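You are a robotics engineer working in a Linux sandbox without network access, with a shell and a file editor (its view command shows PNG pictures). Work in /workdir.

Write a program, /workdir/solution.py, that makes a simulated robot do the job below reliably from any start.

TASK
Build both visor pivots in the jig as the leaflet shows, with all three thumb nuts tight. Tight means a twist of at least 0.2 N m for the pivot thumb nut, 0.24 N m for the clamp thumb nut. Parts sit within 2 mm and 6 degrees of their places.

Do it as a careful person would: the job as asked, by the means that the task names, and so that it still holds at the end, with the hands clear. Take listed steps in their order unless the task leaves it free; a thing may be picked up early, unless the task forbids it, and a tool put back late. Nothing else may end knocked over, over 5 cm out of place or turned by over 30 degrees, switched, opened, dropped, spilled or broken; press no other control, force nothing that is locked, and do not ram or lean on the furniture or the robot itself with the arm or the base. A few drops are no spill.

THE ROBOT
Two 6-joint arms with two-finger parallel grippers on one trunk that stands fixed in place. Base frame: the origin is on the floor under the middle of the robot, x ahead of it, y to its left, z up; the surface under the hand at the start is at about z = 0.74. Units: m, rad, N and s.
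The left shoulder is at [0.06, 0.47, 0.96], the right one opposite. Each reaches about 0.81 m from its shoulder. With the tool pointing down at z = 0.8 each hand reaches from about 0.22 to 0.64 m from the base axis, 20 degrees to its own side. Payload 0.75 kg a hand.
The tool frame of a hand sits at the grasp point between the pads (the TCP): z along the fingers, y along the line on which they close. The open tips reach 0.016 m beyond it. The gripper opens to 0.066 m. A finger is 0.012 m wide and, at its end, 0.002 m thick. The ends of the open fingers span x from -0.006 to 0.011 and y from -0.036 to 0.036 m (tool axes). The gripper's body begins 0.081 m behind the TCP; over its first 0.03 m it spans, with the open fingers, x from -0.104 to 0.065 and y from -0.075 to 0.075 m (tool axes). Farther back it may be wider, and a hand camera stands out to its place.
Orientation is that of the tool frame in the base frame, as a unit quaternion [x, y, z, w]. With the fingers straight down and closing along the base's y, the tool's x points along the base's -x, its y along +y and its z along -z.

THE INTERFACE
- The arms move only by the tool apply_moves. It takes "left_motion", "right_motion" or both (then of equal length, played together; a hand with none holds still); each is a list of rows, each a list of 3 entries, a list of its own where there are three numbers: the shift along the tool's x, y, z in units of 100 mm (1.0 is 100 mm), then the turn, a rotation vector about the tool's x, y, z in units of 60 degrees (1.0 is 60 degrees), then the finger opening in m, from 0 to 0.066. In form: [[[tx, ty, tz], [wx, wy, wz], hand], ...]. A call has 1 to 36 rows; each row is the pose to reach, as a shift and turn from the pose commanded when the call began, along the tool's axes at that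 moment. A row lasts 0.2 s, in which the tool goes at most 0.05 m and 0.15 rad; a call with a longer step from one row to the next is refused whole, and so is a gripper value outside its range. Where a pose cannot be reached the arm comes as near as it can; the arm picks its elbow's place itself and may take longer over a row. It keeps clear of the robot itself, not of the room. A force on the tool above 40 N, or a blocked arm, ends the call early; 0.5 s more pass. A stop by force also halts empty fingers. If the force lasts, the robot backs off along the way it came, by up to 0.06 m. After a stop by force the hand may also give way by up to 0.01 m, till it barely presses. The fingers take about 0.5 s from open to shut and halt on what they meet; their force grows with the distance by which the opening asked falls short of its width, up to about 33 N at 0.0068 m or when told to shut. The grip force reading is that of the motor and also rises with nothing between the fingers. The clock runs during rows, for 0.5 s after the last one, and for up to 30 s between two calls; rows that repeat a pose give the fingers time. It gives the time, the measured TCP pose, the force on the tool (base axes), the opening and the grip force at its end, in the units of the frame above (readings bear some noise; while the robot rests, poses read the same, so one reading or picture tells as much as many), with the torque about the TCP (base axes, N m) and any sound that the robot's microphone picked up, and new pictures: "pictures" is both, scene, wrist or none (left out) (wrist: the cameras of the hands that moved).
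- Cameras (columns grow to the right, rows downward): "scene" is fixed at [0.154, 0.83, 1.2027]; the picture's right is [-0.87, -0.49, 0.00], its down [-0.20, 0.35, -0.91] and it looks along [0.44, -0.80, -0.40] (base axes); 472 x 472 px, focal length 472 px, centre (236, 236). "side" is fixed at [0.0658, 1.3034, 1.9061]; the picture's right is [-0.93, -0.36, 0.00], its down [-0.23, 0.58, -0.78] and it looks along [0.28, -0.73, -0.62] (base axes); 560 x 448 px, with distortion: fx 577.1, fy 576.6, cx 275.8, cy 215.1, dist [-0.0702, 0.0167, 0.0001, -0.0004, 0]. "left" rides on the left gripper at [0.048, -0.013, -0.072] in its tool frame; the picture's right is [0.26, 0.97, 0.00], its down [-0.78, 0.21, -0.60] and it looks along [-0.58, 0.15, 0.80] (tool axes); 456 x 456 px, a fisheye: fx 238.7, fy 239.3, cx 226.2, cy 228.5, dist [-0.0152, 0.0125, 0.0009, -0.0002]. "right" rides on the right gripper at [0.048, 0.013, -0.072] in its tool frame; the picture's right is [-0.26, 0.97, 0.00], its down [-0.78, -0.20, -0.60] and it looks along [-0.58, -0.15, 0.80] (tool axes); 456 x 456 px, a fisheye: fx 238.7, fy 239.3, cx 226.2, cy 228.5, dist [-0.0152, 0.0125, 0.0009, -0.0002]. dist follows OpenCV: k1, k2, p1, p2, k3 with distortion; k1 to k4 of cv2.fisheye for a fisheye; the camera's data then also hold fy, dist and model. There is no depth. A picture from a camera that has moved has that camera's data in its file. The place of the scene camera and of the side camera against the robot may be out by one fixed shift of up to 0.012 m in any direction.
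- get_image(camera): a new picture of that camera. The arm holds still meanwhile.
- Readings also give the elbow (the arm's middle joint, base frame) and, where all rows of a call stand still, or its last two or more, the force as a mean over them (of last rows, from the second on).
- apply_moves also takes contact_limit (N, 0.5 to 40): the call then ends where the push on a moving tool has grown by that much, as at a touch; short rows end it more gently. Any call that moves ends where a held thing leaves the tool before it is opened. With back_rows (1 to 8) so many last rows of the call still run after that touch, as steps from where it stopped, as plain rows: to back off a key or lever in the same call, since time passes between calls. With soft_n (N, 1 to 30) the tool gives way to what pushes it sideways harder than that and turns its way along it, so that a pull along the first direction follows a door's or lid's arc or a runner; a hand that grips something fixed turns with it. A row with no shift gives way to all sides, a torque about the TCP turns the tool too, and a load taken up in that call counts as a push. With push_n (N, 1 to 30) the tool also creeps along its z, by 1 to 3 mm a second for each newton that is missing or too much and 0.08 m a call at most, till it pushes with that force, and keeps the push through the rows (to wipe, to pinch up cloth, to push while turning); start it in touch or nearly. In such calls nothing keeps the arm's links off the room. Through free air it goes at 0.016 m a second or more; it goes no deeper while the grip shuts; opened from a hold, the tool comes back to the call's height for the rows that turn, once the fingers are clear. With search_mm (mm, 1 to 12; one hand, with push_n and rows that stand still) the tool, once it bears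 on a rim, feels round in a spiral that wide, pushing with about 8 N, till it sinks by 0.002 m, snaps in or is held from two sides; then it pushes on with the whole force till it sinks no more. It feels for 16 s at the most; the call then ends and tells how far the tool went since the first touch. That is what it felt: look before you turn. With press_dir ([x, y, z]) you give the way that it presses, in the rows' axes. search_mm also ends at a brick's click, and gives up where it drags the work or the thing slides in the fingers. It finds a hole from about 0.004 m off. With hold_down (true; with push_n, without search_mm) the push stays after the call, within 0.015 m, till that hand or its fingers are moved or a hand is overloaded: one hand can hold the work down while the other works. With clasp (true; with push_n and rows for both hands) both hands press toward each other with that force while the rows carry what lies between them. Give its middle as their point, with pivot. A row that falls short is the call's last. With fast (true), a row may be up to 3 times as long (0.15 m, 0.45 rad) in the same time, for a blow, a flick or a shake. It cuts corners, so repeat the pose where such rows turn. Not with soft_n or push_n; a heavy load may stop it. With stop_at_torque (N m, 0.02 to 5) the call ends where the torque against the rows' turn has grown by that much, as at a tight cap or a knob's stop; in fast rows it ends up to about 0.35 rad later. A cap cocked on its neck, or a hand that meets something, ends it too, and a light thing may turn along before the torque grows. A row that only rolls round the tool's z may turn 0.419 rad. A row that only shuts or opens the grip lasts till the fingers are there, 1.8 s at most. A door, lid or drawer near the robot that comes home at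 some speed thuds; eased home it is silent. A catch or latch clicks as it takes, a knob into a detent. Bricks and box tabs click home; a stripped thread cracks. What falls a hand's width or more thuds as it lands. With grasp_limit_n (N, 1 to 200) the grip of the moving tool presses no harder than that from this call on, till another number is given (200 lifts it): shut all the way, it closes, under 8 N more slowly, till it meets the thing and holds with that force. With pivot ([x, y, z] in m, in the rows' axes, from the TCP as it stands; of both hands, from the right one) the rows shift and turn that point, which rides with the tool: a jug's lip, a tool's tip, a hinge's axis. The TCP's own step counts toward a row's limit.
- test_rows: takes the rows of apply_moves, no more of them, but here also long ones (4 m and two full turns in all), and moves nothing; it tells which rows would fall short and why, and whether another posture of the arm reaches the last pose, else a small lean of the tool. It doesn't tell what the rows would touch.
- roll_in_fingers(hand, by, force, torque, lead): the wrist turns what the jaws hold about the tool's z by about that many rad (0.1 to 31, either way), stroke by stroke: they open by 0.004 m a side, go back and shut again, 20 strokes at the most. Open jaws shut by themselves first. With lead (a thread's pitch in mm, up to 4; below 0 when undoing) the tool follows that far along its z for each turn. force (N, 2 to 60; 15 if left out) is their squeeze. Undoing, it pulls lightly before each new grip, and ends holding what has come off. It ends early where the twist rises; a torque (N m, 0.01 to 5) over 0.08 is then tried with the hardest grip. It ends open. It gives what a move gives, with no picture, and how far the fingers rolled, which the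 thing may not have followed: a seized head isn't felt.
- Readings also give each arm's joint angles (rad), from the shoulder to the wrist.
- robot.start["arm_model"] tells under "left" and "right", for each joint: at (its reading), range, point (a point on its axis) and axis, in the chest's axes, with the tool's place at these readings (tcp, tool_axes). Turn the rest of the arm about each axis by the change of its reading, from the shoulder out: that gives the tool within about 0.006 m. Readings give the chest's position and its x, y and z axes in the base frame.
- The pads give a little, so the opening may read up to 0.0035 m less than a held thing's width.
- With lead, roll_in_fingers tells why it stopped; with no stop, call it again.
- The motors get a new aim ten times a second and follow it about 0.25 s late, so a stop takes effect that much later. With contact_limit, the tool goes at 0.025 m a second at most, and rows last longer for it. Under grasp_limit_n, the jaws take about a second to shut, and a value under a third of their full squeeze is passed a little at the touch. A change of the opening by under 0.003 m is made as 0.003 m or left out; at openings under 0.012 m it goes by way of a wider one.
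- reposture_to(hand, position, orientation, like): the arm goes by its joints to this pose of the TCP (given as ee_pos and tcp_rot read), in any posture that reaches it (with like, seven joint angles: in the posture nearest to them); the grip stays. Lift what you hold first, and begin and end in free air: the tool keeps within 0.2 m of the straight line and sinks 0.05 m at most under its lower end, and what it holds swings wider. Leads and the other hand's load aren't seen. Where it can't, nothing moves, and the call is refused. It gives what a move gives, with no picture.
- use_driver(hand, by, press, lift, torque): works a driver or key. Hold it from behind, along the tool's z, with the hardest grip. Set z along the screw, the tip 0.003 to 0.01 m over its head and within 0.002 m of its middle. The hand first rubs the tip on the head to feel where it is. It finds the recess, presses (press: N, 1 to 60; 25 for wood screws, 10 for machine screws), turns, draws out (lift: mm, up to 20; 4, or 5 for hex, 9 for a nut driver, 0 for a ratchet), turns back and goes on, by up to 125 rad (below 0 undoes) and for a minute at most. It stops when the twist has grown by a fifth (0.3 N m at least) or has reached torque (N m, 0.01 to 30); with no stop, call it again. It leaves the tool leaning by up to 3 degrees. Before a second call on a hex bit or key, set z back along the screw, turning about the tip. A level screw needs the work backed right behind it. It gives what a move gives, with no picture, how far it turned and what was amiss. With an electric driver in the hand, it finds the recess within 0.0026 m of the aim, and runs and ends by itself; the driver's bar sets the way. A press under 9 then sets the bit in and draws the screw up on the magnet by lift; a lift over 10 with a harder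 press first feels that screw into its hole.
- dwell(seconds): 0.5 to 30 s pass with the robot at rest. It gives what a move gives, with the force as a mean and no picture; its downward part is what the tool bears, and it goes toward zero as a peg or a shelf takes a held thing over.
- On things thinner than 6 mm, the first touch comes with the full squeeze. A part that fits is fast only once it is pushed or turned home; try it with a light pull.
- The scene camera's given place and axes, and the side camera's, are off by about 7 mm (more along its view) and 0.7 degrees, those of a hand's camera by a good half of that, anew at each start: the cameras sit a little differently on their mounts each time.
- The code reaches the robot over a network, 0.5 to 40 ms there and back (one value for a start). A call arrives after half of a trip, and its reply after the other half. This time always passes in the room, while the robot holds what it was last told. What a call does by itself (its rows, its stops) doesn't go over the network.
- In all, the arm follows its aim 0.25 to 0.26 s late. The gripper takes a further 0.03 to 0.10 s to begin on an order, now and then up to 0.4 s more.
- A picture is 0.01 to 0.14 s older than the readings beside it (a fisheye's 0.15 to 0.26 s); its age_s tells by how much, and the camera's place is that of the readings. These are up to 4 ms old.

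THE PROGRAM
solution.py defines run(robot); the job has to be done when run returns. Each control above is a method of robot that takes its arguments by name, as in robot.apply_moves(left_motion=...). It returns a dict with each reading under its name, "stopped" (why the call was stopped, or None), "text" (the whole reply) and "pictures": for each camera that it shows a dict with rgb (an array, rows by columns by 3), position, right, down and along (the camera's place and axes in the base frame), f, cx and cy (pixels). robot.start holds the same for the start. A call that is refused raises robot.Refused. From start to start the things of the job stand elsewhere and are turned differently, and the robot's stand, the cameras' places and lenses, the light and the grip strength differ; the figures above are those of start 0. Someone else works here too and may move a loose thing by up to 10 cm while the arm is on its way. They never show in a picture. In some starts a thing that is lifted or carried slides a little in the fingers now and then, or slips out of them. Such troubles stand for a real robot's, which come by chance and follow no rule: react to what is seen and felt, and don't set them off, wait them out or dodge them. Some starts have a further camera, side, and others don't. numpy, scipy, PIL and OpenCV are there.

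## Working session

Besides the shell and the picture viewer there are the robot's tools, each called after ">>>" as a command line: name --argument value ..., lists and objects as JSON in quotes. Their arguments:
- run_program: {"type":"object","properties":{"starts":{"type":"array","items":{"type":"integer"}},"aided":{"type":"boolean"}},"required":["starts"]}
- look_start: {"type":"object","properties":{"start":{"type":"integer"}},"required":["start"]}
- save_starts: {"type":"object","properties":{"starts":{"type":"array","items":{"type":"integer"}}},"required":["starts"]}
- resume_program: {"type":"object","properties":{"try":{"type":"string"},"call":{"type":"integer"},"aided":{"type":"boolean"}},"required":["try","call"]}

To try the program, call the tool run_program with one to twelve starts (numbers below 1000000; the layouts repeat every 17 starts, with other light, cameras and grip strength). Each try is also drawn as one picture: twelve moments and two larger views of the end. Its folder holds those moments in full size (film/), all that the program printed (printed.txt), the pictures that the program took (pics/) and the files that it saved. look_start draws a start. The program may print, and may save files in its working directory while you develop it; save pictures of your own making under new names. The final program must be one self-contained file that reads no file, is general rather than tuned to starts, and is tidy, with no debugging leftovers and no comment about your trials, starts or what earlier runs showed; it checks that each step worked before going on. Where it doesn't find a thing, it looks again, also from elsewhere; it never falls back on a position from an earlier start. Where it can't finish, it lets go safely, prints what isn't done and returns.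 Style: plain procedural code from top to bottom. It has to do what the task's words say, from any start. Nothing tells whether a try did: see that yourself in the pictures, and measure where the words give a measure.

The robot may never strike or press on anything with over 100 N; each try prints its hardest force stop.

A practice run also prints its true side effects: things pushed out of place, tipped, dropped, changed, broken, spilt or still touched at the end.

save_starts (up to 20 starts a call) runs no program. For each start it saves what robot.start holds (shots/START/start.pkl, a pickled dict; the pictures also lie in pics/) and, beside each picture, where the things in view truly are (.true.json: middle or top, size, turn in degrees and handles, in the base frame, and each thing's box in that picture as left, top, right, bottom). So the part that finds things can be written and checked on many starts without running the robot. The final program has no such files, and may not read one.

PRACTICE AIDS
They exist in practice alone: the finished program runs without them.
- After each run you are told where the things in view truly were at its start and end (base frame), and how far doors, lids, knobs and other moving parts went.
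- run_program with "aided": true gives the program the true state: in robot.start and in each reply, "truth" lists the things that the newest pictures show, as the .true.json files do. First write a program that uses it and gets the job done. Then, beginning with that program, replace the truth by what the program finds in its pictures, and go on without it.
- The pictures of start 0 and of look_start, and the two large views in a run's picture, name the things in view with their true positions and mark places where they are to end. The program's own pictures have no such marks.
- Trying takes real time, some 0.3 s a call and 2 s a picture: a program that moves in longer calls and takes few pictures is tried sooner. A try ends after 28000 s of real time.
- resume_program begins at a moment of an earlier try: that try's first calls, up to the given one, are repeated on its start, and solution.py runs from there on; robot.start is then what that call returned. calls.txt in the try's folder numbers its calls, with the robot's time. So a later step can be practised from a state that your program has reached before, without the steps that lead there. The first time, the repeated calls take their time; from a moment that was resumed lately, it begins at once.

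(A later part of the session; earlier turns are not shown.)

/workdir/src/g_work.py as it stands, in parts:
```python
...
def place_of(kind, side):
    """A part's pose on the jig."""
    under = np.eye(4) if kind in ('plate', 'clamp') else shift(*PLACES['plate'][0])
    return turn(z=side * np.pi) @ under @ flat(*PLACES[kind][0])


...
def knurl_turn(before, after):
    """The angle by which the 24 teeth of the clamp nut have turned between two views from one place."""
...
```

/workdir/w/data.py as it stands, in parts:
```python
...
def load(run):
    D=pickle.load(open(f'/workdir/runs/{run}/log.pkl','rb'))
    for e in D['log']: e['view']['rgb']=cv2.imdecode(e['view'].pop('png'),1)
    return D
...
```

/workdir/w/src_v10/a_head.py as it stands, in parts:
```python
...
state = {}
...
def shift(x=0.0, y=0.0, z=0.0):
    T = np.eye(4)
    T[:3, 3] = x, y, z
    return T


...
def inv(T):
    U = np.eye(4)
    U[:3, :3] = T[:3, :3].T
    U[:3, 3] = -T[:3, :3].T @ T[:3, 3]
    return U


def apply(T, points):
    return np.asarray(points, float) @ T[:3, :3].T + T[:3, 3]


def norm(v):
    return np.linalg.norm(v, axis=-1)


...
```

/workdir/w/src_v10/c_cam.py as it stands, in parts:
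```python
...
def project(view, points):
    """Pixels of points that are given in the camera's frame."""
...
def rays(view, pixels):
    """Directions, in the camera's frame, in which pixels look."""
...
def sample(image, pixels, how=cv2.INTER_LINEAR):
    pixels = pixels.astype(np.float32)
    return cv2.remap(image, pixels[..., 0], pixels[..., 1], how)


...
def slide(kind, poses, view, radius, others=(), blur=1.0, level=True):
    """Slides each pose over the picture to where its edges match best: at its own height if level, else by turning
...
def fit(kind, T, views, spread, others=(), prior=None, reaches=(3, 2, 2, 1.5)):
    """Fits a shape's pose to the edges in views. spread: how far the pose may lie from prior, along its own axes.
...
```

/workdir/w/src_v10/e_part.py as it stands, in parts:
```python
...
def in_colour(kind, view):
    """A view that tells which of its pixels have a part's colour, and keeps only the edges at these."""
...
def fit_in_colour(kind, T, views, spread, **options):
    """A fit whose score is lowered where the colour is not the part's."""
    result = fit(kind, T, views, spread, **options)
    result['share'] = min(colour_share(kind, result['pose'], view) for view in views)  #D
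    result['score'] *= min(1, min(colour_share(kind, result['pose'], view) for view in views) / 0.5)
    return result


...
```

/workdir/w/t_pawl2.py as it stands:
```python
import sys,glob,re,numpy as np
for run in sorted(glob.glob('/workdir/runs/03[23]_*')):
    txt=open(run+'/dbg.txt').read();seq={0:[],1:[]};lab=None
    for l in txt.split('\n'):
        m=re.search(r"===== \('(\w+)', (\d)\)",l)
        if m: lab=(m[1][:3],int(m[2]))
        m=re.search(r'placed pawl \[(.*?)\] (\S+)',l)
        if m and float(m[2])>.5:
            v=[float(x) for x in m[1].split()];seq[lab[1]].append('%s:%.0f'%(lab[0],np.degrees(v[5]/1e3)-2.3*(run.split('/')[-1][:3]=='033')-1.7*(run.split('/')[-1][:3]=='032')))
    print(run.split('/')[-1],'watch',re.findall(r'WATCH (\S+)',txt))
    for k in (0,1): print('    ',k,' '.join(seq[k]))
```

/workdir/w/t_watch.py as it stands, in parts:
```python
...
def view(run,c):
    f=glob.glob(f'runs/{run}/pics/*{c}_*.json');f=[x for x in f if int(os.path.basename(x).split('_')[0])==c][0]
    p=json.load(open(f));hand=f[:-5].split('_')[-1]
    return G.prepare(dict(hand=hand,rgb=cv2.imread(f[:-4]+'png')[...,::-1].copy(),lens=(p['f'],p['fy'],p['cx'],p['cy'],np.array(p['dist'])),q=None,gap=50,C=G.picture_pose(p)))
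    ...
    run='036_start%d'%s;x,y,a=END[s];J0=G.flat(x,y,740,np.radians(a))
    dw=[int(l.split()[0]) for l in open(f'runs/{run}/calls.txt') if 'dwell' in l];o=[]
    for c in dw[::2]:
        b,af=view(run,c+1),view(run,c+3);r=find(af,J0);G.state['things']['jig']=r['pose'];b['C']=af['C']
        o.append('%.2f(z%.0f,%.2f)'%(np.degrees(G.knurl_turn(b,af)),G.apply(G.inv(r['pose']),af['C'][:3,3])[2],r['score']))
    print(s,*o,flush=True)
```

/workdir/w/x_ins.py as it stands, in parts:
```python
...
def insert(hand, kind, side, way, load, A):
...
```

```bash
cd /workdir; export OMP_NUM_THREADS=1 OPENBLAS_NUM_THREADS=1; python - <<'EOF'
s=open('w/t_watch.py').read()
s=s.replace("""    dw=[int(l.split()[0]) for l in open(f'runs/{run}/calls.txt') if 'dwell' in l];o=[]
    for c in dw[::2]:
        b,af=view(run,c+1),view(run,c+3)""","""    P={int(os.path.basename(f).split('_')[0]):np.array(json.load(open(f))['position']) for f in glob.glob(f'runs/{run}/pics/*t.json')};o=[]
    for c in sorted(c for c in P if c+2 in P and c+1 not in P and G.norm(P[c]-P[c+2])<.0012):
        b,af=view(run,c),view(run,c+2)""").replace("o.append('%.2f(z%.0f,%.2f)'%(np.degrees","o.append('%d:%.2f(z%.0f)'%(c,np.degrees").replace("[2],r['score']))","[2]))")
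open('w/t_watch.py','w').write(s)
EOF
(python w/t_watch.py 136 140 143 129 111 113 > /tmp/a.txt 2>&1 & python w/t_watch.py 116 121 122 124 125 135 > /tmp/b.txt 2>&1; wait); cat /tmp/a.txt /tmp/b.txt
```

```text
136 429:2.22(z117) 614:1.85(z116) 770:0.32(z97) 943:1.33(z109) 1114:2.68(z116) 1269:0.65(z108) 1438:1.64(z106) 1596:2.15(z106) 1748:2.41(z109) 1928:3.83(z109) 2069:0.38(z109) 2251:4.24(z109) 2408:0.74(z109) 2561:0.37(z109)
140 518:0.50(z121) 671:0.65(z120) 844:1.16(z121) 1000:1.78(z100) 1156:3.11(z109) 1298:0.04(z108)
143 364:2.32(z112) 516:2.04(z110) 665:1.92(z113) 838:1.87(z111) 987:0.03(z110) 1289:0.14(z128)
129 473:-0.57(z107) 796:0.93(z107) 969:3.22(z108) 1122:2.55(z102) 1280:4.24(z107) 1430:0.24(z106) 1764:0.56(z127)
111 502:1.02(z108) 658:1.14(z108) 811:1.35(z109) 990:1.01(z109) 1141:-0.01(z109)
113 395:-0.19(z111) 565:-0.04(z110) 863:0.42(z111) 1013:0.38(z112) 1188:5.57(z120) 1337:2.34(z118) 1484:1.76(z120) 1633:0.44(z109) 1779:3.13(z120) 1927:2.34(z117) 2075:0.01(z117) 2385:-0.44(z140) 2439:0.05(z129)
116 348:4.29(z117) 503:1.17(z107) 657:1.23(z108) 814:1.98(z107) 967:1.87(z107) 1117:0.56(z107) 1265:0.04(z107) 1600:-0.16(z129)
121 332:-2.22(z118) 491:-1.13(z119) 639:0.18(z110) 794:2.46(z109) 1409:0.35(z120)
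122 569:1.26(z112) 777:4.75(z106) 982:6.44(z105) 1194:5.04(z106) 1358:2.42(z106) 1573:6.85(z106) 1760:4.21(z106) 1966:5.50(z106) 2151:4.83(z106) 2312:1.76(z106) 2520:5.06(z106) 2703:5.92(z106) 2883:4.23(z106) 3076:0.82(z118)
124 189:-0.01(z133) 294:0.22(z118) 452:0.07(z109) 611:-1.03(z108) 914:0.25(z107) 1061:0.12(z108) 1211:0.19(z108) 1367:1.45(z118) 1542:3.42(z119) 1690:1.22(z119) 1845:1.33(z117) 1993:1.08(z116) 2141:0.86(z114) 2287:0.03(z111)
125 525:6.09(z107) 683:0.02(z106)
135 608:-0.07(z108)
```

```bash
cd /workdir; export OMP_NUM_THREADS=1 OPENBLAS_NUM_THREADS=1; cat > w/t_kn2.py <<'EOF'
import sys;sys.path.insert(0,'/workdir/w')
from t_watch import *
run=sys.argv[1];o=[]
for c,hand,J,C in pickle.load(open(f'runs/{run}/fits.pkl','rb')):
    v=view(run,c);T=J@G.place_of('clamp',0)
    u=G.project(v,G.apply(G.inv(C)@T,[[0,0,16]]))[0]
    if not (40<u[0]<416 and 30<u[1]<300): continue
    r=G.fit_in_colour('clamp',T,[G.in_colour('clamp',v)],[1,1,1,.01,.01,.001])
    if r['score']<.5 or r['seen']<.7: continue
    a=np.radians(np.arange(360));rim=[np.c_[q*np.cos(a),q*np.sin(a),np.full(360,16)] for q in (14.6,15.2,15.8)]
    px=G.project(v,G.apply(G.inv(C)@r['pose'],rim));im=G.sample(v['sharp'],px);y=(im[...,0]+im[...,1]-2*im[...,2]).mean(0)
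    far=np.cos(a-np.arctan2(*(G.apply(G.inv(r['pose']),C[:3,3])[1::-1]))) < 0.3
    y=(y-cv2.GaussianBlur(np.tile(y,3)[None],(0,0),8)[0,360:720])*far
    z=(y*np.exp(-24j*a)).sum()/np.sqrt((y*y).sum()*far.sum()+1e-9)
    if abs(z)>.3: o.append('%d:%.1f'%(c,np.degrees(-np.angle(z))/24%15))
print(run,*o)
EOF
(python w/t_kn2.py 036_start111 > /tmp/a.txt 2>&1 & python w/t_kn2.py 036_start116 > /tmp/b.txt 2>&1; wait); cat /tmp/a.txt /tmp/b.txt
```

```text
036_start111 1101:8.5 1109:8.6 1117:8.8 1126:4.6 1141:10.5 1143:10.5 1147:10.4 1225:10.4 1234:10.7 1263:10.3 1269:9.9 1274:11.4 1380:10.2 1387:10.3 1392:11.3 1420:13.0 1424:13.2 1431:13.9 1436:13.9 1713:2.0 1721:2.7 1729:2.5 1737:2.4 1747:2.3
036_start116 1223:3.9 1231:4.5 1241:3.2 1251:14.0 1265:13.5 1267:13.6 1271:12.6 1361:13.6 1372:13.5 1407:12.5 1413:12.4 1418:13.2 1509:13.5 1512:12.9 1517:13.2 1522:14.0 1556:12.8 1559:12.7 1564:12.8 1569:12.7 1588:13.2 1611:12.6 1652:13.6 1757:13.0 1785:13.0 1793:13.1 1810:12.9 1820:13.4 1836:13.3
```

```bash
cd /workdir; export OMP_NUM_THREADS=1 OPENBLAS_NUM_THREADS=1; (timeout 400 python w/t_fin.py 036_start129 389 134 175 1425 > /tmp/129.txt 2>&1 & timeout 400 python w/t_fin.py 036_start122 396 155 175 3070 > /tmp/122.txt 2>&1; wait); paste /tmp/129.txt /tmp/122.txt | expand -t 40; (python w/t_kn2.py 036_start129 > /tmp/a.txt 2>&1 & python w/t_kn2.py 036_start122 > /tmp/b.txt 2>&1; wait); cat /tmp/a.txt /tmp/b.txt
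```

```text
1469 2752 l         -1.9                3084 5225 l   1.6        
1475 2776 l         -2.1                3137 5327 l         -2.5 
1515 2848 l  -2.6                       3142 5334 l         -2.7 
1516 2852 l  -2.7                       3143 5335 l         -2.6 
1539 2893 l   1.9                       3154 5355 l         -3.2 
1540 2894 l         -1.9                3159 5362 l         -3.1 
1568 2944 l         -2.3                3166 5380 l         -3.0 
1572 2951 l         -2.1                3171 5388 l         -2.8 
1577 2956 l         -2.4                3172 5392 l   2.0        
1601 3004 l         -2.4                3180 5404 l  -3.5        
1643 3082 l   1.6                       3245 5528 l  -3.8        
1644 3084 l   1.7                       3271 5571 l  -3.6        
1652 3095 l  -3.8                       3285 5602 l  -1.5        
1665 3126 l  -4.3                       3317 5661 l          2.6 
1668 3130 l  -4.1                       3328 5685 l          4.7 
1674 3148 l  -4.3                       3329 5687 l          4.7 
1679 3155 l  -4.2                       3338 5702 l         -2.6 
1680 3156 l         -1.1                3359 5738 l         -3.1 
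1721 3240 l         -0.9                3364 5745 l         -1.5 
1726 3247 l         -0.9                3365 5747 l  -2.1        
1727 3248 l         -0.3                3397 5807 l  -1.9        
1772 3333 l  -2.3                       3401 5813 l  -1.8        
                                        3407 5824 l  -2.0        
                                        3412 5829 l  -1.8        
                                        3413 5830 l  -2.3        
                                        3451 5896 l          3.4 
                                        3459 5910 l         -3.4 
036_start129 1430:11.0 1432:10.6 1436:10.8 1528:11.2 1534:10.3 1539:11.4 1568:11.5 1577:11.3 1601:11.1 1643:11.0 1665:11.1 1668:10.7 1674:10.8 1679:10.9 1713:10.6 1716:10.5 1721:12.4 1726:11.4
036_start122 3154:0.2 3159:15.0 3166:0.7 3171:0.1 3234:0.4 3240:1.1 3245:2.4 3349:5.8 3354:5.5 3359:6.4 3364:8.0 3397:6.9 3401:6.3 3407:7.4 3412:8.1 3502:12.3
```

```bash
cd /workdir; export OMP_NUM_THREADS=1 OPENBLAS_NUM_THREADS=1; sed -i "s/03\[23\]_\*/03[234]_*/; s/=='033')/in('033','034'))/" w/t_pawl2.py; python w/t_pawl2.py | paste - - - | sed 's/watch \[.*, /w /; s/watch//; s/[ \t]\+/ /g' | cut -c1-220
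```

```text
032_start109 w '0.30'] 0 paw:-2 buf:-2 whe:-1 cov:3 cov:-0 1 paw:-1 buf:-1 whe:-1 cov:-1
032_start77 w '-0.19'] 0 paw:-3 buf:-3 whe:-3 cov:-3 1 paw:-1 buf:-1 whe:-1 cov:-1
032_start80 w '0.19'] 0 paw:-1 buf:-1 whe:-2 cov:-2 1 paw:-2 buf:-2 whe:-2 cov:-2 cov:-2
032_start82 w '1.15'] 0 paw:-2 buf:-2 whe:4 whe:-2 cov:-1 1 paw:-2 buf:-1 whe:1 whe:2 whe:-0 cov:1
032_start83 w '0.63'] 0 paw:-2 buf:-2 whe:-2 cov:-2 1 paw:-2 buf:0 whe:4 whe:-3 cov:-2
032_start84 w '0.34'] 0 paw:-2 buf:-2 whe:-2 cov:-2 1 paw:-1 buf:-1 whe:2 whe:-1 cov:-0
032_start86 [] 0 1 
032_start87 w '0.17'] 0 paw:-2 buf:-2 whe:2 whe:-1 cov:-1 1 paw:-1 buf:-0 whe:-1 cov:-1
032_start88 w '0.13'] 0 paw:-2 buf:-2 whe:-2 whe:-3 cov:-2 1 paw:-0 buf:-0 whe:-1 cov:-1
032_start91 w '0.02'] 0 paw:-2 buf:-2 whe:-2 cov:-2 1 paw:-1 buf:-2 whe:-2 cov:-1
032_start93 ['-0.03'] 0 paw:-1 buf:-2 whe:-1 cov:-2 1 paw:-2 buf:-2 whe:-2 cov:-2
032_start98 w '-0.04'] 0 paw:-1 buf:-1 whe:-1 cov:-1 1 paw:-1 buf:-1 buf:-1 whe:-2 cov:-1
033_start100 w '0.68'] 0 paw:-1 buf:-1 whe:-1 cov:-1 1 paw:-3 buf:-1 whe:-0 cov:-1
033_start101 ['0.03'] 0 paw:-2 buf:-2 buf:-2 whe:-2 cov:-2 1 paw:-2 buf:-2 buf:-2 whe:1 whe:-1 cov:-1
033_start102 w '4.49'] 0 paw:-2 buf:-2 whe:3 whe:4 whe:-2 cov:-1 1 paw:-2 buf:-2 whe:-0 cov:-1
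033_start103 w '-0.01'] 0 paw:-2 buf:-2 whe:-2 cov:-2 1 paw:-4 buf:-4 whe:-3 cov:-4
033_start105 ['0.07'] 0 paw:-2 buf:-2 whe:-1 cov:-2 1 paw:-2 buf:-2 whe:-2 cov:-2
033_start106 ['-0.10'] 0 paw:-3 buf:-2 whe:-2 cov:-2 1 paw:-2 buf:-2 whe:-1 cov:-2
033_start107 w '0.18'] 0 paw:-2 buf:-2 whe:-3 cov:-3 1 paw:-2 buf:-2 whe:1 whe:-3 cov:-3
033_start94 w '0.23'] 0 paw:-2 buf:-2 whe:-2 cov:-1 1 paw:-3 buf:-3 whe:-2 cov:-3
033_start95 w '3.37'] 0 paw:-2 buf:-3 whe:-1 cov:6 cov:-3 1 paw:-3 buf:-2 whe:-2 cov:-3 cov:-2
033_start96 w '0.09'] 0 paw:-1 buf:-1 whe:-1 cov:-1 1 paw:-2 buf:-3 whe:-2 cov:-1
033_start97 w '5.30'] 0 paw:-1 buf:-1 whe:-1 cov:-1 1 paw:-3 buf:-3 whe:-2 cov:-2
033_start99 w '-0.01'] 0 paw:-3 buf:-3 whe:-3 cov:-3 1 paw:-2 buf:-2 whe:-3 cov:-3
034_start104 ['0.18'] 0 paw:-1 buf:-2 whe:-2 cov:-2 1 paw:-3 buf:-3 whe:-3 cov:-3
034_start108 w '0.03'] 0 paw:-2 buf:-2 whe:-3 cov:-3 1 paw:-2 buf:-2 whe:-2 cov:-3
034_start110 w '0.06'] 0 paw:-3 buf:-2 whe:-3 cov:-3 1 paw:-3 buf:-3 whe:-1 cov:-1
034_start112 w '-0.01'] 0 paw:-1 buf:-1 whe:-1 cov:-2 cov:-1 cov:-2 1 paw:-2 buf:-2 whe:-1 cov:-1 cov:-2
034_start114 w '0.12'] 0 paw:-2 buf:-2 whe:-2 cov:-2 1 paw:-3 buf:-3 buf:-3 whe:-3 cov:-3
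034_start115 ['-0.08'] 0 paw:-3 buf:-3 whe:-2 cov:-3 1 paw:-2 buf:-2 whe:-2 cov:-2
034_start117 w '-0.04'] 0 paw:-4 buf:-4 whe:-3 cov:-3 cov:-3 1 paw:-2 buf:-2 whe:-2 cov:-2
034_start118 w '0.01'] 0 paw:-2 buf:-2 whe:-2 cov:-2 1 paw:-2 buf:-2 whe:-2 cov:-2
034_start119 w '-0.03'] 0 paw:-2 buf:-3 1 paw:-3 buf:-3 buf:-3 buf:-3 buf:-3 buf:-3 buf:-3
034_start120 w '-0.02'] 0 paw:-2 buf:-2 whe:-2 cov:-2 1 paw:-2 buf:-2 whe:-2 cov:-2
034_start123 w '0.30'] 0 paw:-2 buf:-2 whe:-2 cov:-3 1 paw:-2 buf:-2 whe:-2 cov:-2
034_start126 w '0.02'] 0 paw:-3 buf:-3 whe:-2 cov:-3 1 paw:-2 buf:-2 whe:-1 cov:-1
```

```bash
cd /workdir; export OMP_NUM_THREADS=1 OPENBLAS_NUM_THREADS=1; grep -l "TRUE nut 1" runs/*/dbg.txt | tr '\n' ' '; cat > w/t_nutcreep.py <<'EOF'
import sys,glob,pickle,re,numpy as np
for f in sorted(glob.glob('/workdir/runs/*/dbg.txt')):
    t=open(f).read()
    if 'TRUE nut 1' not in t or 'TRUE nut 0' not in t: continue
    c0=int(re.findall(r'\[(\d+) \d+s\] TRUE nut 0',t)[-1])
    L=pickle.load(open(f[:-7]+'log.pkl','rb'))['log'];ser={}
    ref=None;o=[];pw=[];cl=[]
    for e in L:
        if e['call']<c0 or not e['truth']: continue
        J=[x for x in e['truth'] if x['name']=='pivot jig']
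        N=[x for x in e['truth'] if x['name']=='pivot thumb nut' and x['centre'][2]>.785]
        if not J or not N: continue
        if ref is None: ref=np.array(N[0]['centre'])
        for n in N:
            if np.linalg.norm(n['centre']-ref)<.02: o.append((n['yaw']-J[0]['yaw'])%360)
        for n in e['truth']:
            if n['name']=='pawl' and np.linalg.norm(n['centre']-ref)<.06: pw.append((n['yaw']-J[0]['yaw']+90)%180-90)
            if n['name']=='clamp thumb nut': cl.append((n['yaw']-J[0]['yaw'])%360)
    u=lambda s:[int(x) for k,x in enumerate(s) if k==0 or x!=s[k-1]]
    print(f.split('/')[-2],'nut0',u(o),'pawl0',u(pw),'clamp',u(cl),flush=True)
EOF
python w/t_nutcreep.py
```

```text
runs/017_start35/dbg.txt runs/018_start41/dbg.txt runs/018_start42/dbg.txt runs/018_start43/dbg.txt runs/018_start45/dbg.txt runs/018_start48/dbg.txt runs/018_start50/dbg.txt runs/018_start51/dbg.txt runs/018_start52/dbg.txt runs/018_start54/dbg.txt runs/018_start55/dbg.txt runs/018_start57/dbg.txt runs/028_start60/dbg.txt runs/028_start62/dbg.txt runs/028_start63/dbg.txt runs/028_start65/dbg.txt runs/028_start66/dbg.txt runs/028_start70/dbg.txt runs/028_start72/dbg.txt runs/028_start73/dbg.txt runs/031_start67/dbg.txt runs/031_start69/dbg.txt runs/031_start71/dbg.txt runs/031_start74/dbg.txt runs/031_start78/dbg.txt runs/031_start79/dbg.txt runs/031_start85/dbg.txt runs/031_start89/dbg.txt runs/031_start90/dbg.txt 017_start35 nut0 [158, 157] pawl0 [-3] clamp [289, 290, 291, 292]
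018_start41 nut0 [258, 257] pawl0 [-1, -2] clamp [84, 83]
018_start42 nut0 [57] pawl0 [1] clamp [35, 36]
018_start43 nut0 [98, 99] pawl0 [-2, -1] clamp [225, 226]
018_start45 nut0 [191, 192] pawl0 [-3] clamp [214, 215]
018_start48 nut0 [17] pawl0 [-1] clamp [342, 343]
018_start50 nut0 [149] pawl0 [4] clamp [48]
018_start51 nut0 [212] pawl0 [2] clamp [319]
018_start52 nut0 [237] pawl0 [-2] clamp [299, 300]
018_start54 nut0 [14] pawl0 [-2, -3] clamp [213]
018_start55 nut0 [319] pawl0 [-1] clamp [24]
018_start57 nut0 [41] pawl0 [1, 2] clamp [100, 99, 100, 101]
028_start60 nut0 [105, 106, 105, 106] pawl0 [-2] clamp [240, 241]
028_start62 nut0 [195] pawl0 [-1] clamp [62, 63]
028_start63 nut0 [198] pawl0 [3, 4, 3, 4, 5, 6] clamp [247, 248, 249, 250, 249, 248, 247]
028_start65 nut0 [23, 24, 23] pawl0 [-1] clamp [328]
028_start66 nut0 [40] pawl0 [-1, 0] clamp [348, 349, 350]
028_start70 nut0 [181] pawl0 [3, 4] clamp [66, 67, 68, 69, 70]
028_start72 nut0 [318] pawl0 [1] clamp [21, 22, 21]
028_start73 nut0 [291] pawl0 [-1] clamp [218, 219, 218]
031_start67 nut0 [135] pawl0 [-2] clamp [206]
031_start69 nut0 [224] pawl0 [4] clamp [219]
031_start71 nut0 [158] pawl0 [-1] clamp [0, 359]
031_start74 nut0 [10] pawl0 [-3] clamp [90, 91]
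031_start78 nut0 [313] pawl0 [-2] clamp [213]
031_start79 nut0 [177] pawl0 [-1] clamp [200]
031_start85 nut0 [60, 59, 60] pawl0 [-1, -2, -1] clamp [335, 334, 335]
031_start89 nut0 [280, 281] pawl0 [-1] clamp [214]
031_start90 nut0 [310, 311, 310, 311] pawl0 [1] clamp [161]
```

```bash
cd /workdir; export OMP_NUM_THREADS=1 OPENBLAS_NUM_THREADS=1; cat > w/t_pics.py <<'EOF'
import sys,glob,os,cv2,numpy as np
run,a,b,size=sys.argv[1],int(sys.argv[2]),int(sys.argv[3]),int(sys.argv[4]);cols=int(sys.argv[5]) if len(sys.argv)>5 else 6
F=sorted((int(os.path.basename(f).split('_')[0]),f) for f in glob.glob(f'runs/{run}/pics/*.png'))
ims=[]
for c,f in F:
    if a<=c<=b:
        im=cv2.imread(f)[20:340,60:400];im=cv2.resize(im,(size,size*320//340),interpolation=cv2.INTER_AREA if size<340 else cv2.INTER_CUBIC);im=((im/255.)**.8*255).astype(np.uint8)
        cv2.putText(im,str(c),(2,14),0,.5,(0,0,255),1);ims.append(im)
while len(ims)%cols: ims.append(ims[0]*0)
cv2.imwrite('w/a.png',np.vstack([np.hstack(ims[k:k+cols]) for k in range(0,len(ims),cols)]))
EOF
python w/t_pics.py 036_start116 1608 1735 250 6
```

```text
(no output)
```

View /workdir/w/a.png

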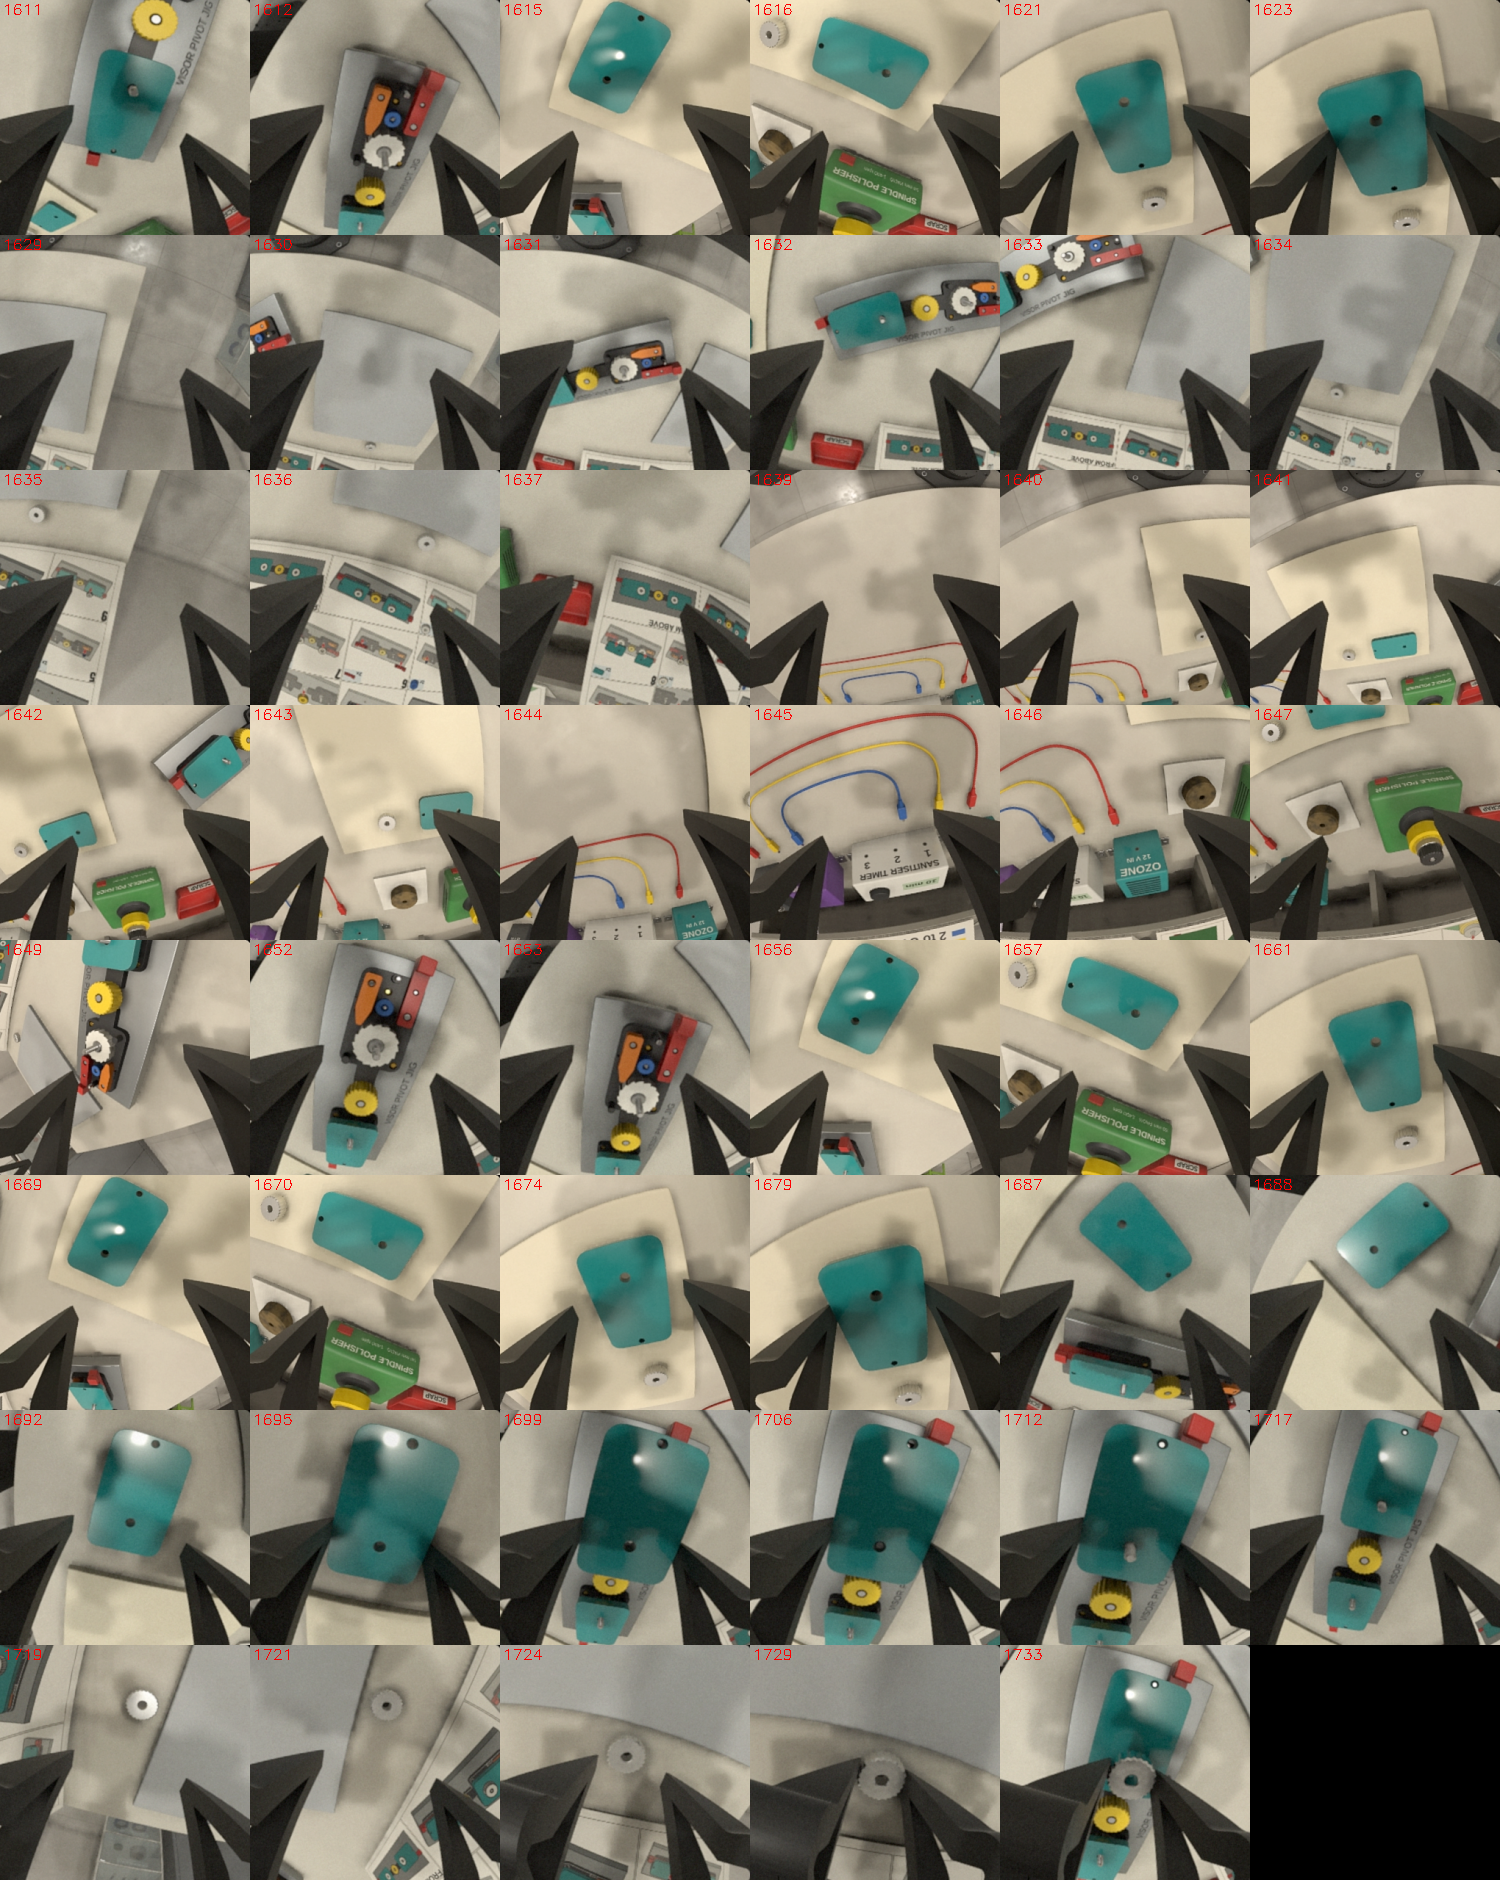

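```bash
cd /workdir; export OMP_NUM_THREADS=1 OPENBLAS_NUM_THREADS=1; python w/t_pics.py 036_start116 1736 2100 250 7; ls runs/036_start116/pics | grep png | sed 's/_.*//' | sort -n | tail -1
```

```text
1967
```

View /workdir/w/a.png

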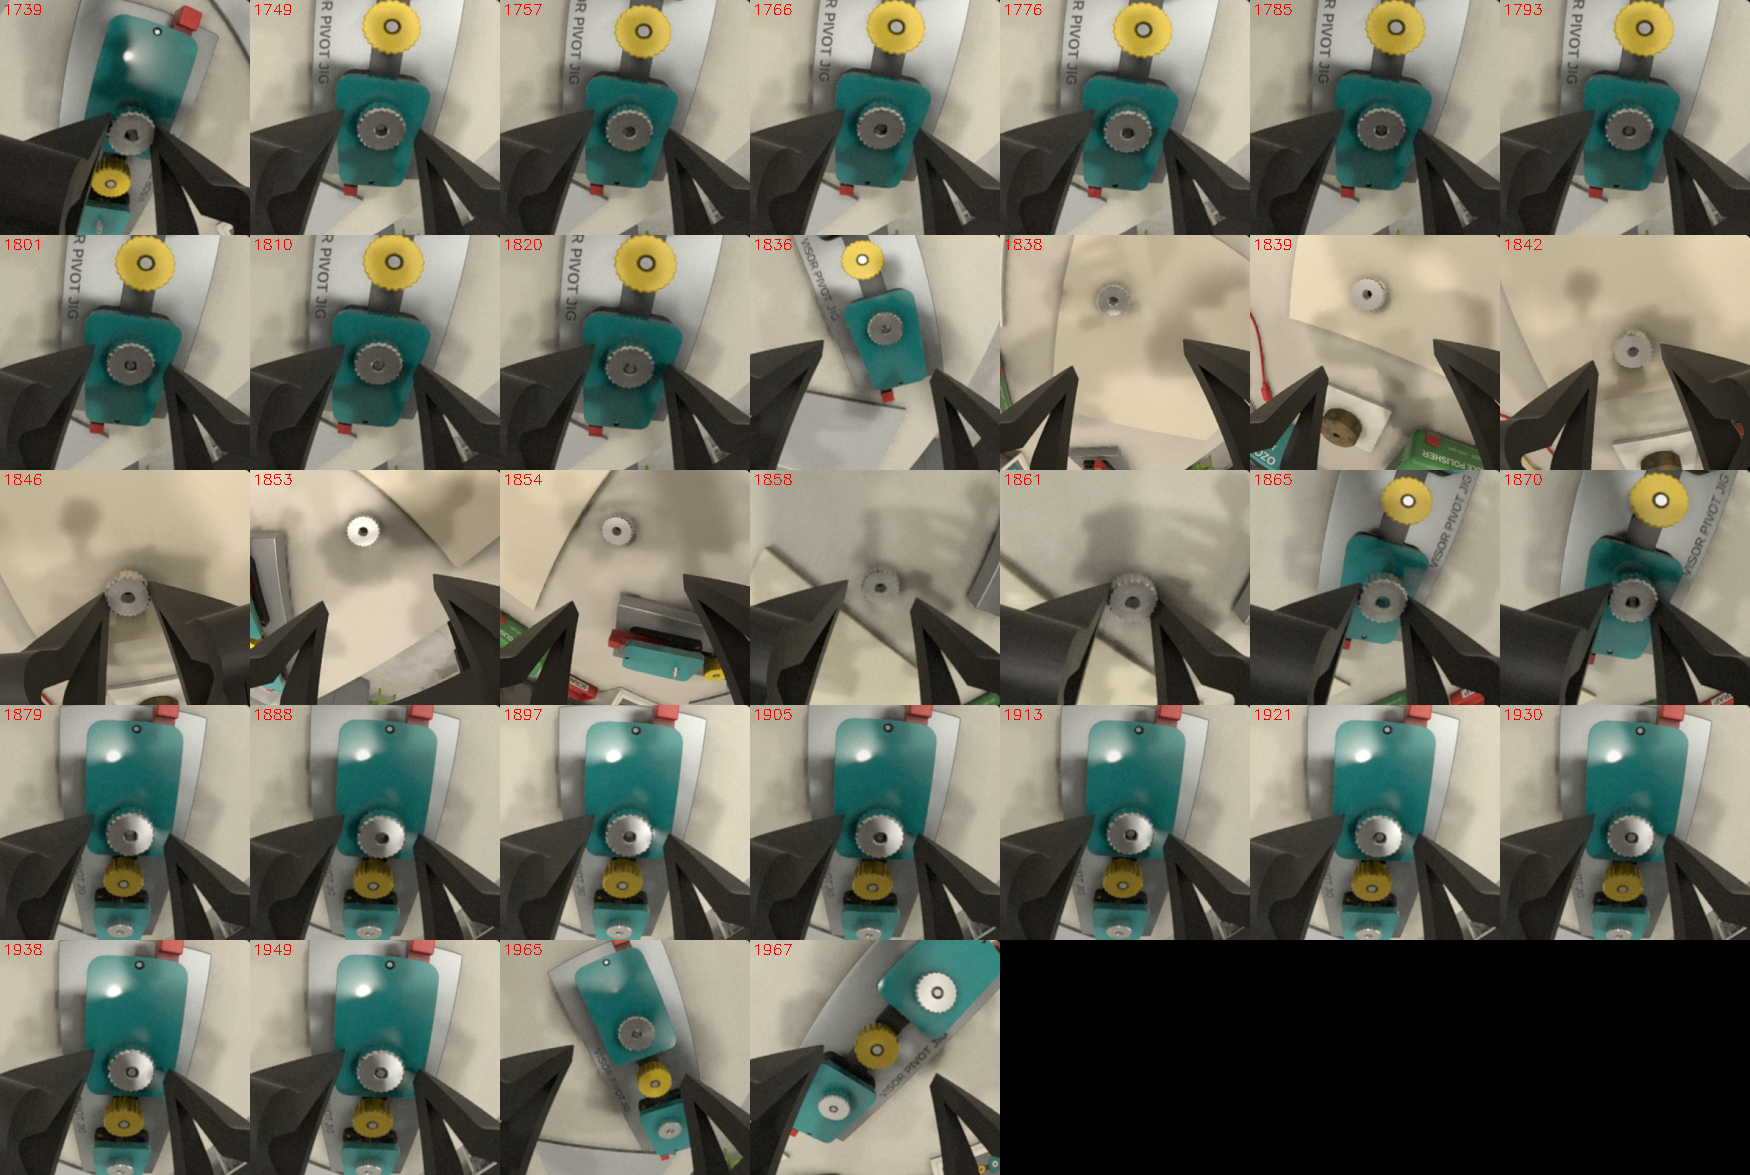

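```bash
cd /workdir; export OMP_NUM_THREADS=1 OPENBLAS_NUM_THREADS=1; cat > w/t_watch2.py <<'EOF'
import sys;sys.path.insert(0,'/workdir/w')
from t_watch import *
def clamp_in(v):
    C=v['C'];im=v['sharp'];y=((im[...,0]+im[...,1])/2-im[...,2])/(im.sum(2)/3+10)>.55
    y&=im[...,1]>.7*im[...,0]
    n,lab,st,cen=cv2.connectedComponentsWithStats(np.uint8(y));k=1+st[1:,4].argmax()
    ray=C[:3,:3]@G.rays(v,cen[k]+[0,0])
    T=[G.shift(*(C[:3,3]+ray*d-[0,0,10])) for d in (80,88,96,104)]
    vc=G.in_colour('clamp',v)
    return max((G.fit('clamp',G.slide('clamp',[t],v,8,level=False)[0][1],[v],[5,5,8,.03,.03,.001],reaches=(4,3,2,1.5)) for t in T),key=lambda r:r['score'])
for s in map(int,sys.argv[1:]):
    run='036_start%d'%s
    P={int(os.path.basename(f).split('_')[0]):np.array(json.load(open(f))['position']) for f in glob.glob(f'runs/{run}/pics/*t.json')};o=[]
    for c in sorted(c for c in P if c+2 in P and c+1 not in P and G.norm(P[c]-P[c+2])<.003 and P[c][2]<.87):
        b,af=view(run,c),view(run,c+2);r=clamp_in(af);b['C']=af['C']
        G.state['things']['jig']=r['pose']@G.inv(G.place_of('clamp',0));raw=np.degrees(G.knurl_turn(b,af))
        u=G.project(af,G.apply(G.inv(af['C'])@r['pose'],[[0,0,16]]))[0]
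        yy,xx=np.mgrid[:456,:456];d=np.hypot(xx-u[0],yy-u[1]);mask=np.uint8((d>62)&(d<130)&af['free'])
        W=np.eye(2,3,dtype=np.float32)
        try: _,W=cv2.findTransformECC(af['sharp'].mean(2),b['sharp'].mean(2),W,cv2.MOTION_EUCLIDEAN,(3,40,1e-5),mask,3)
        except cv2.error: pass
        b2=dict(b,sharp=cv2.warpAffine(b['sharp'],W,(456,456),flags=cv2.INTER_CUBIC|cv2.WARP_INVERSE_MAP))
        o.append('%.2f/%.2f(%.1f)'%(raw,np.degrees(G.knurl_turn(b2,af)),G.norm(W@np.r_[u,1]-u))+('?' if r['score']<.55 else ''))
    print(s,*o,flush=True)
EOF
(python w/t_watch2.py 136 140 143 129 111 113 > /tmp/a.txt 2>&1 & python w/t_watch2.py 116 121 122 124 125 135 > /tmp/b.txt 2>&1; wait); cat /tmp/a.txt /tmp/b.txt
```

```text
136 3.38/3.21(0.2) 1.76/1.70(0.2) 2.35/2.27(0.2) 2.25/2.18(0.1) 3.48/3.47(0.0) 1.30/1.38(0.1) 1.56/1.65(0.2) 2.71/2.72(0.1) 2.52/2.55(0.1) 3.91/3.85(0.2) 0.37/0.06(0.4) 4.22/4.21(0.0) 0.94/0.86(0.1) 0.31/0.11(0.3) 0.90/0.71(1.1)?
140 2.73/2.62(0.1) 1.66/1.64(0.1) 2.13/2.12(0.1) 2.81/2.77(0.0) 3.27/3.24(0.0) 0.05/0.01(0.1)
143 2.33/2.32(0.2) 1.94/1.92(0.1) 1.89/1.84(0.0) 1.74/1.68(0.1) 0.03/0.04(0.1) -0.54/0.12(0.9)?
129 6.24/6.16(0.1) 2.71/2.59(0.0) 3.36/3.36(0.1) 3.41/3.40(0.0) 4.29/4.20(0.0) 0.24/0.19(0.0) 0.33/0.10(1.6)? 0.12/-0.03(1.2)
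111 1.13/1.12(0.0) 1.23/1.23(0.1) 1.31/1.25(0.1) 1.05/1.04(0.1) 0.00/-0.02(0.1) 0.03/-1.03(1.3)? -0.19/-0.48(0.6)
113 -0.01/0.15(1.1)? 1.76/1.77(0.1) 3.86/3.82(0.1) 0.76/0.82(0.1) 2.54/2.47(0.9) 5.56/5.42(0.1) 2.45/2.39(0.1) 2.22/2.28(0.2) 1.42/1.35(0.1) 3.33/3.32(0.1) 2.45/2.48(0.1) 0.01/0.07(0.1) 0.57/-0.46(1.5)? -0.36/0.07(0.7)? 0.02/0.03(0.2)
116 0.45/-0.20(2.2)? 4.26/4.15(0.2) 1.03/1.12(0.4)? 1.29/1.30(0.1) 2.08/2.05(0.6) 2.00/1.81(0.8) 0.68/0.65(0.1) 0.02/0.08(0.1)
121 0.28/-0.06(1.5) 0.56/0.29(0.8) 0.53/0.13(0.5) 2.36/2.39(0.1) -2.39/-0.57(2.0)?
122 2.38/2.62(0.7) 4.74/4.83(0.1) 6.45/6.38(0.1) 5.04/5.12(0.1) 2.37/2.43(0.2) 6.84/6.88(0.2) 4.21/4.17(0.0) 5.53/5.59(0.1) 4.79/4.80(0.0) 1.78/1.79(0.1) 5.12/5.15(0.0) 5.92/6.02(0.2) 4.16/4.52(0.9) -0.63/-0.96(1.1)?
124 -0.31/0.22(0.8)? 5.06/4.98(0.1) 5.25/5.16(0.1) 3.15/3.13(0.1) 0.92/0.81(0.1) 1.18/1.17(0.1) 1.31/1.28(0.1) 2.71/2.49(0.2) 3.91/3.84(0.1) 1.29/1.04(0.4) 1.46/1.46(0.0) 1.52/1.48(0.1) 0.83/0.79(0.1) 0.02/0.02(0.0)
125 6.03/5.91(0.2) 0.02/-0.08(0.1) 0.08/0.72(6.4)? 4.67/-2.04(2.7)? -0.80/-0.16(0.8)?
135 -0.03/0.00(0.1) 0.56/0.12(2.5)?
```

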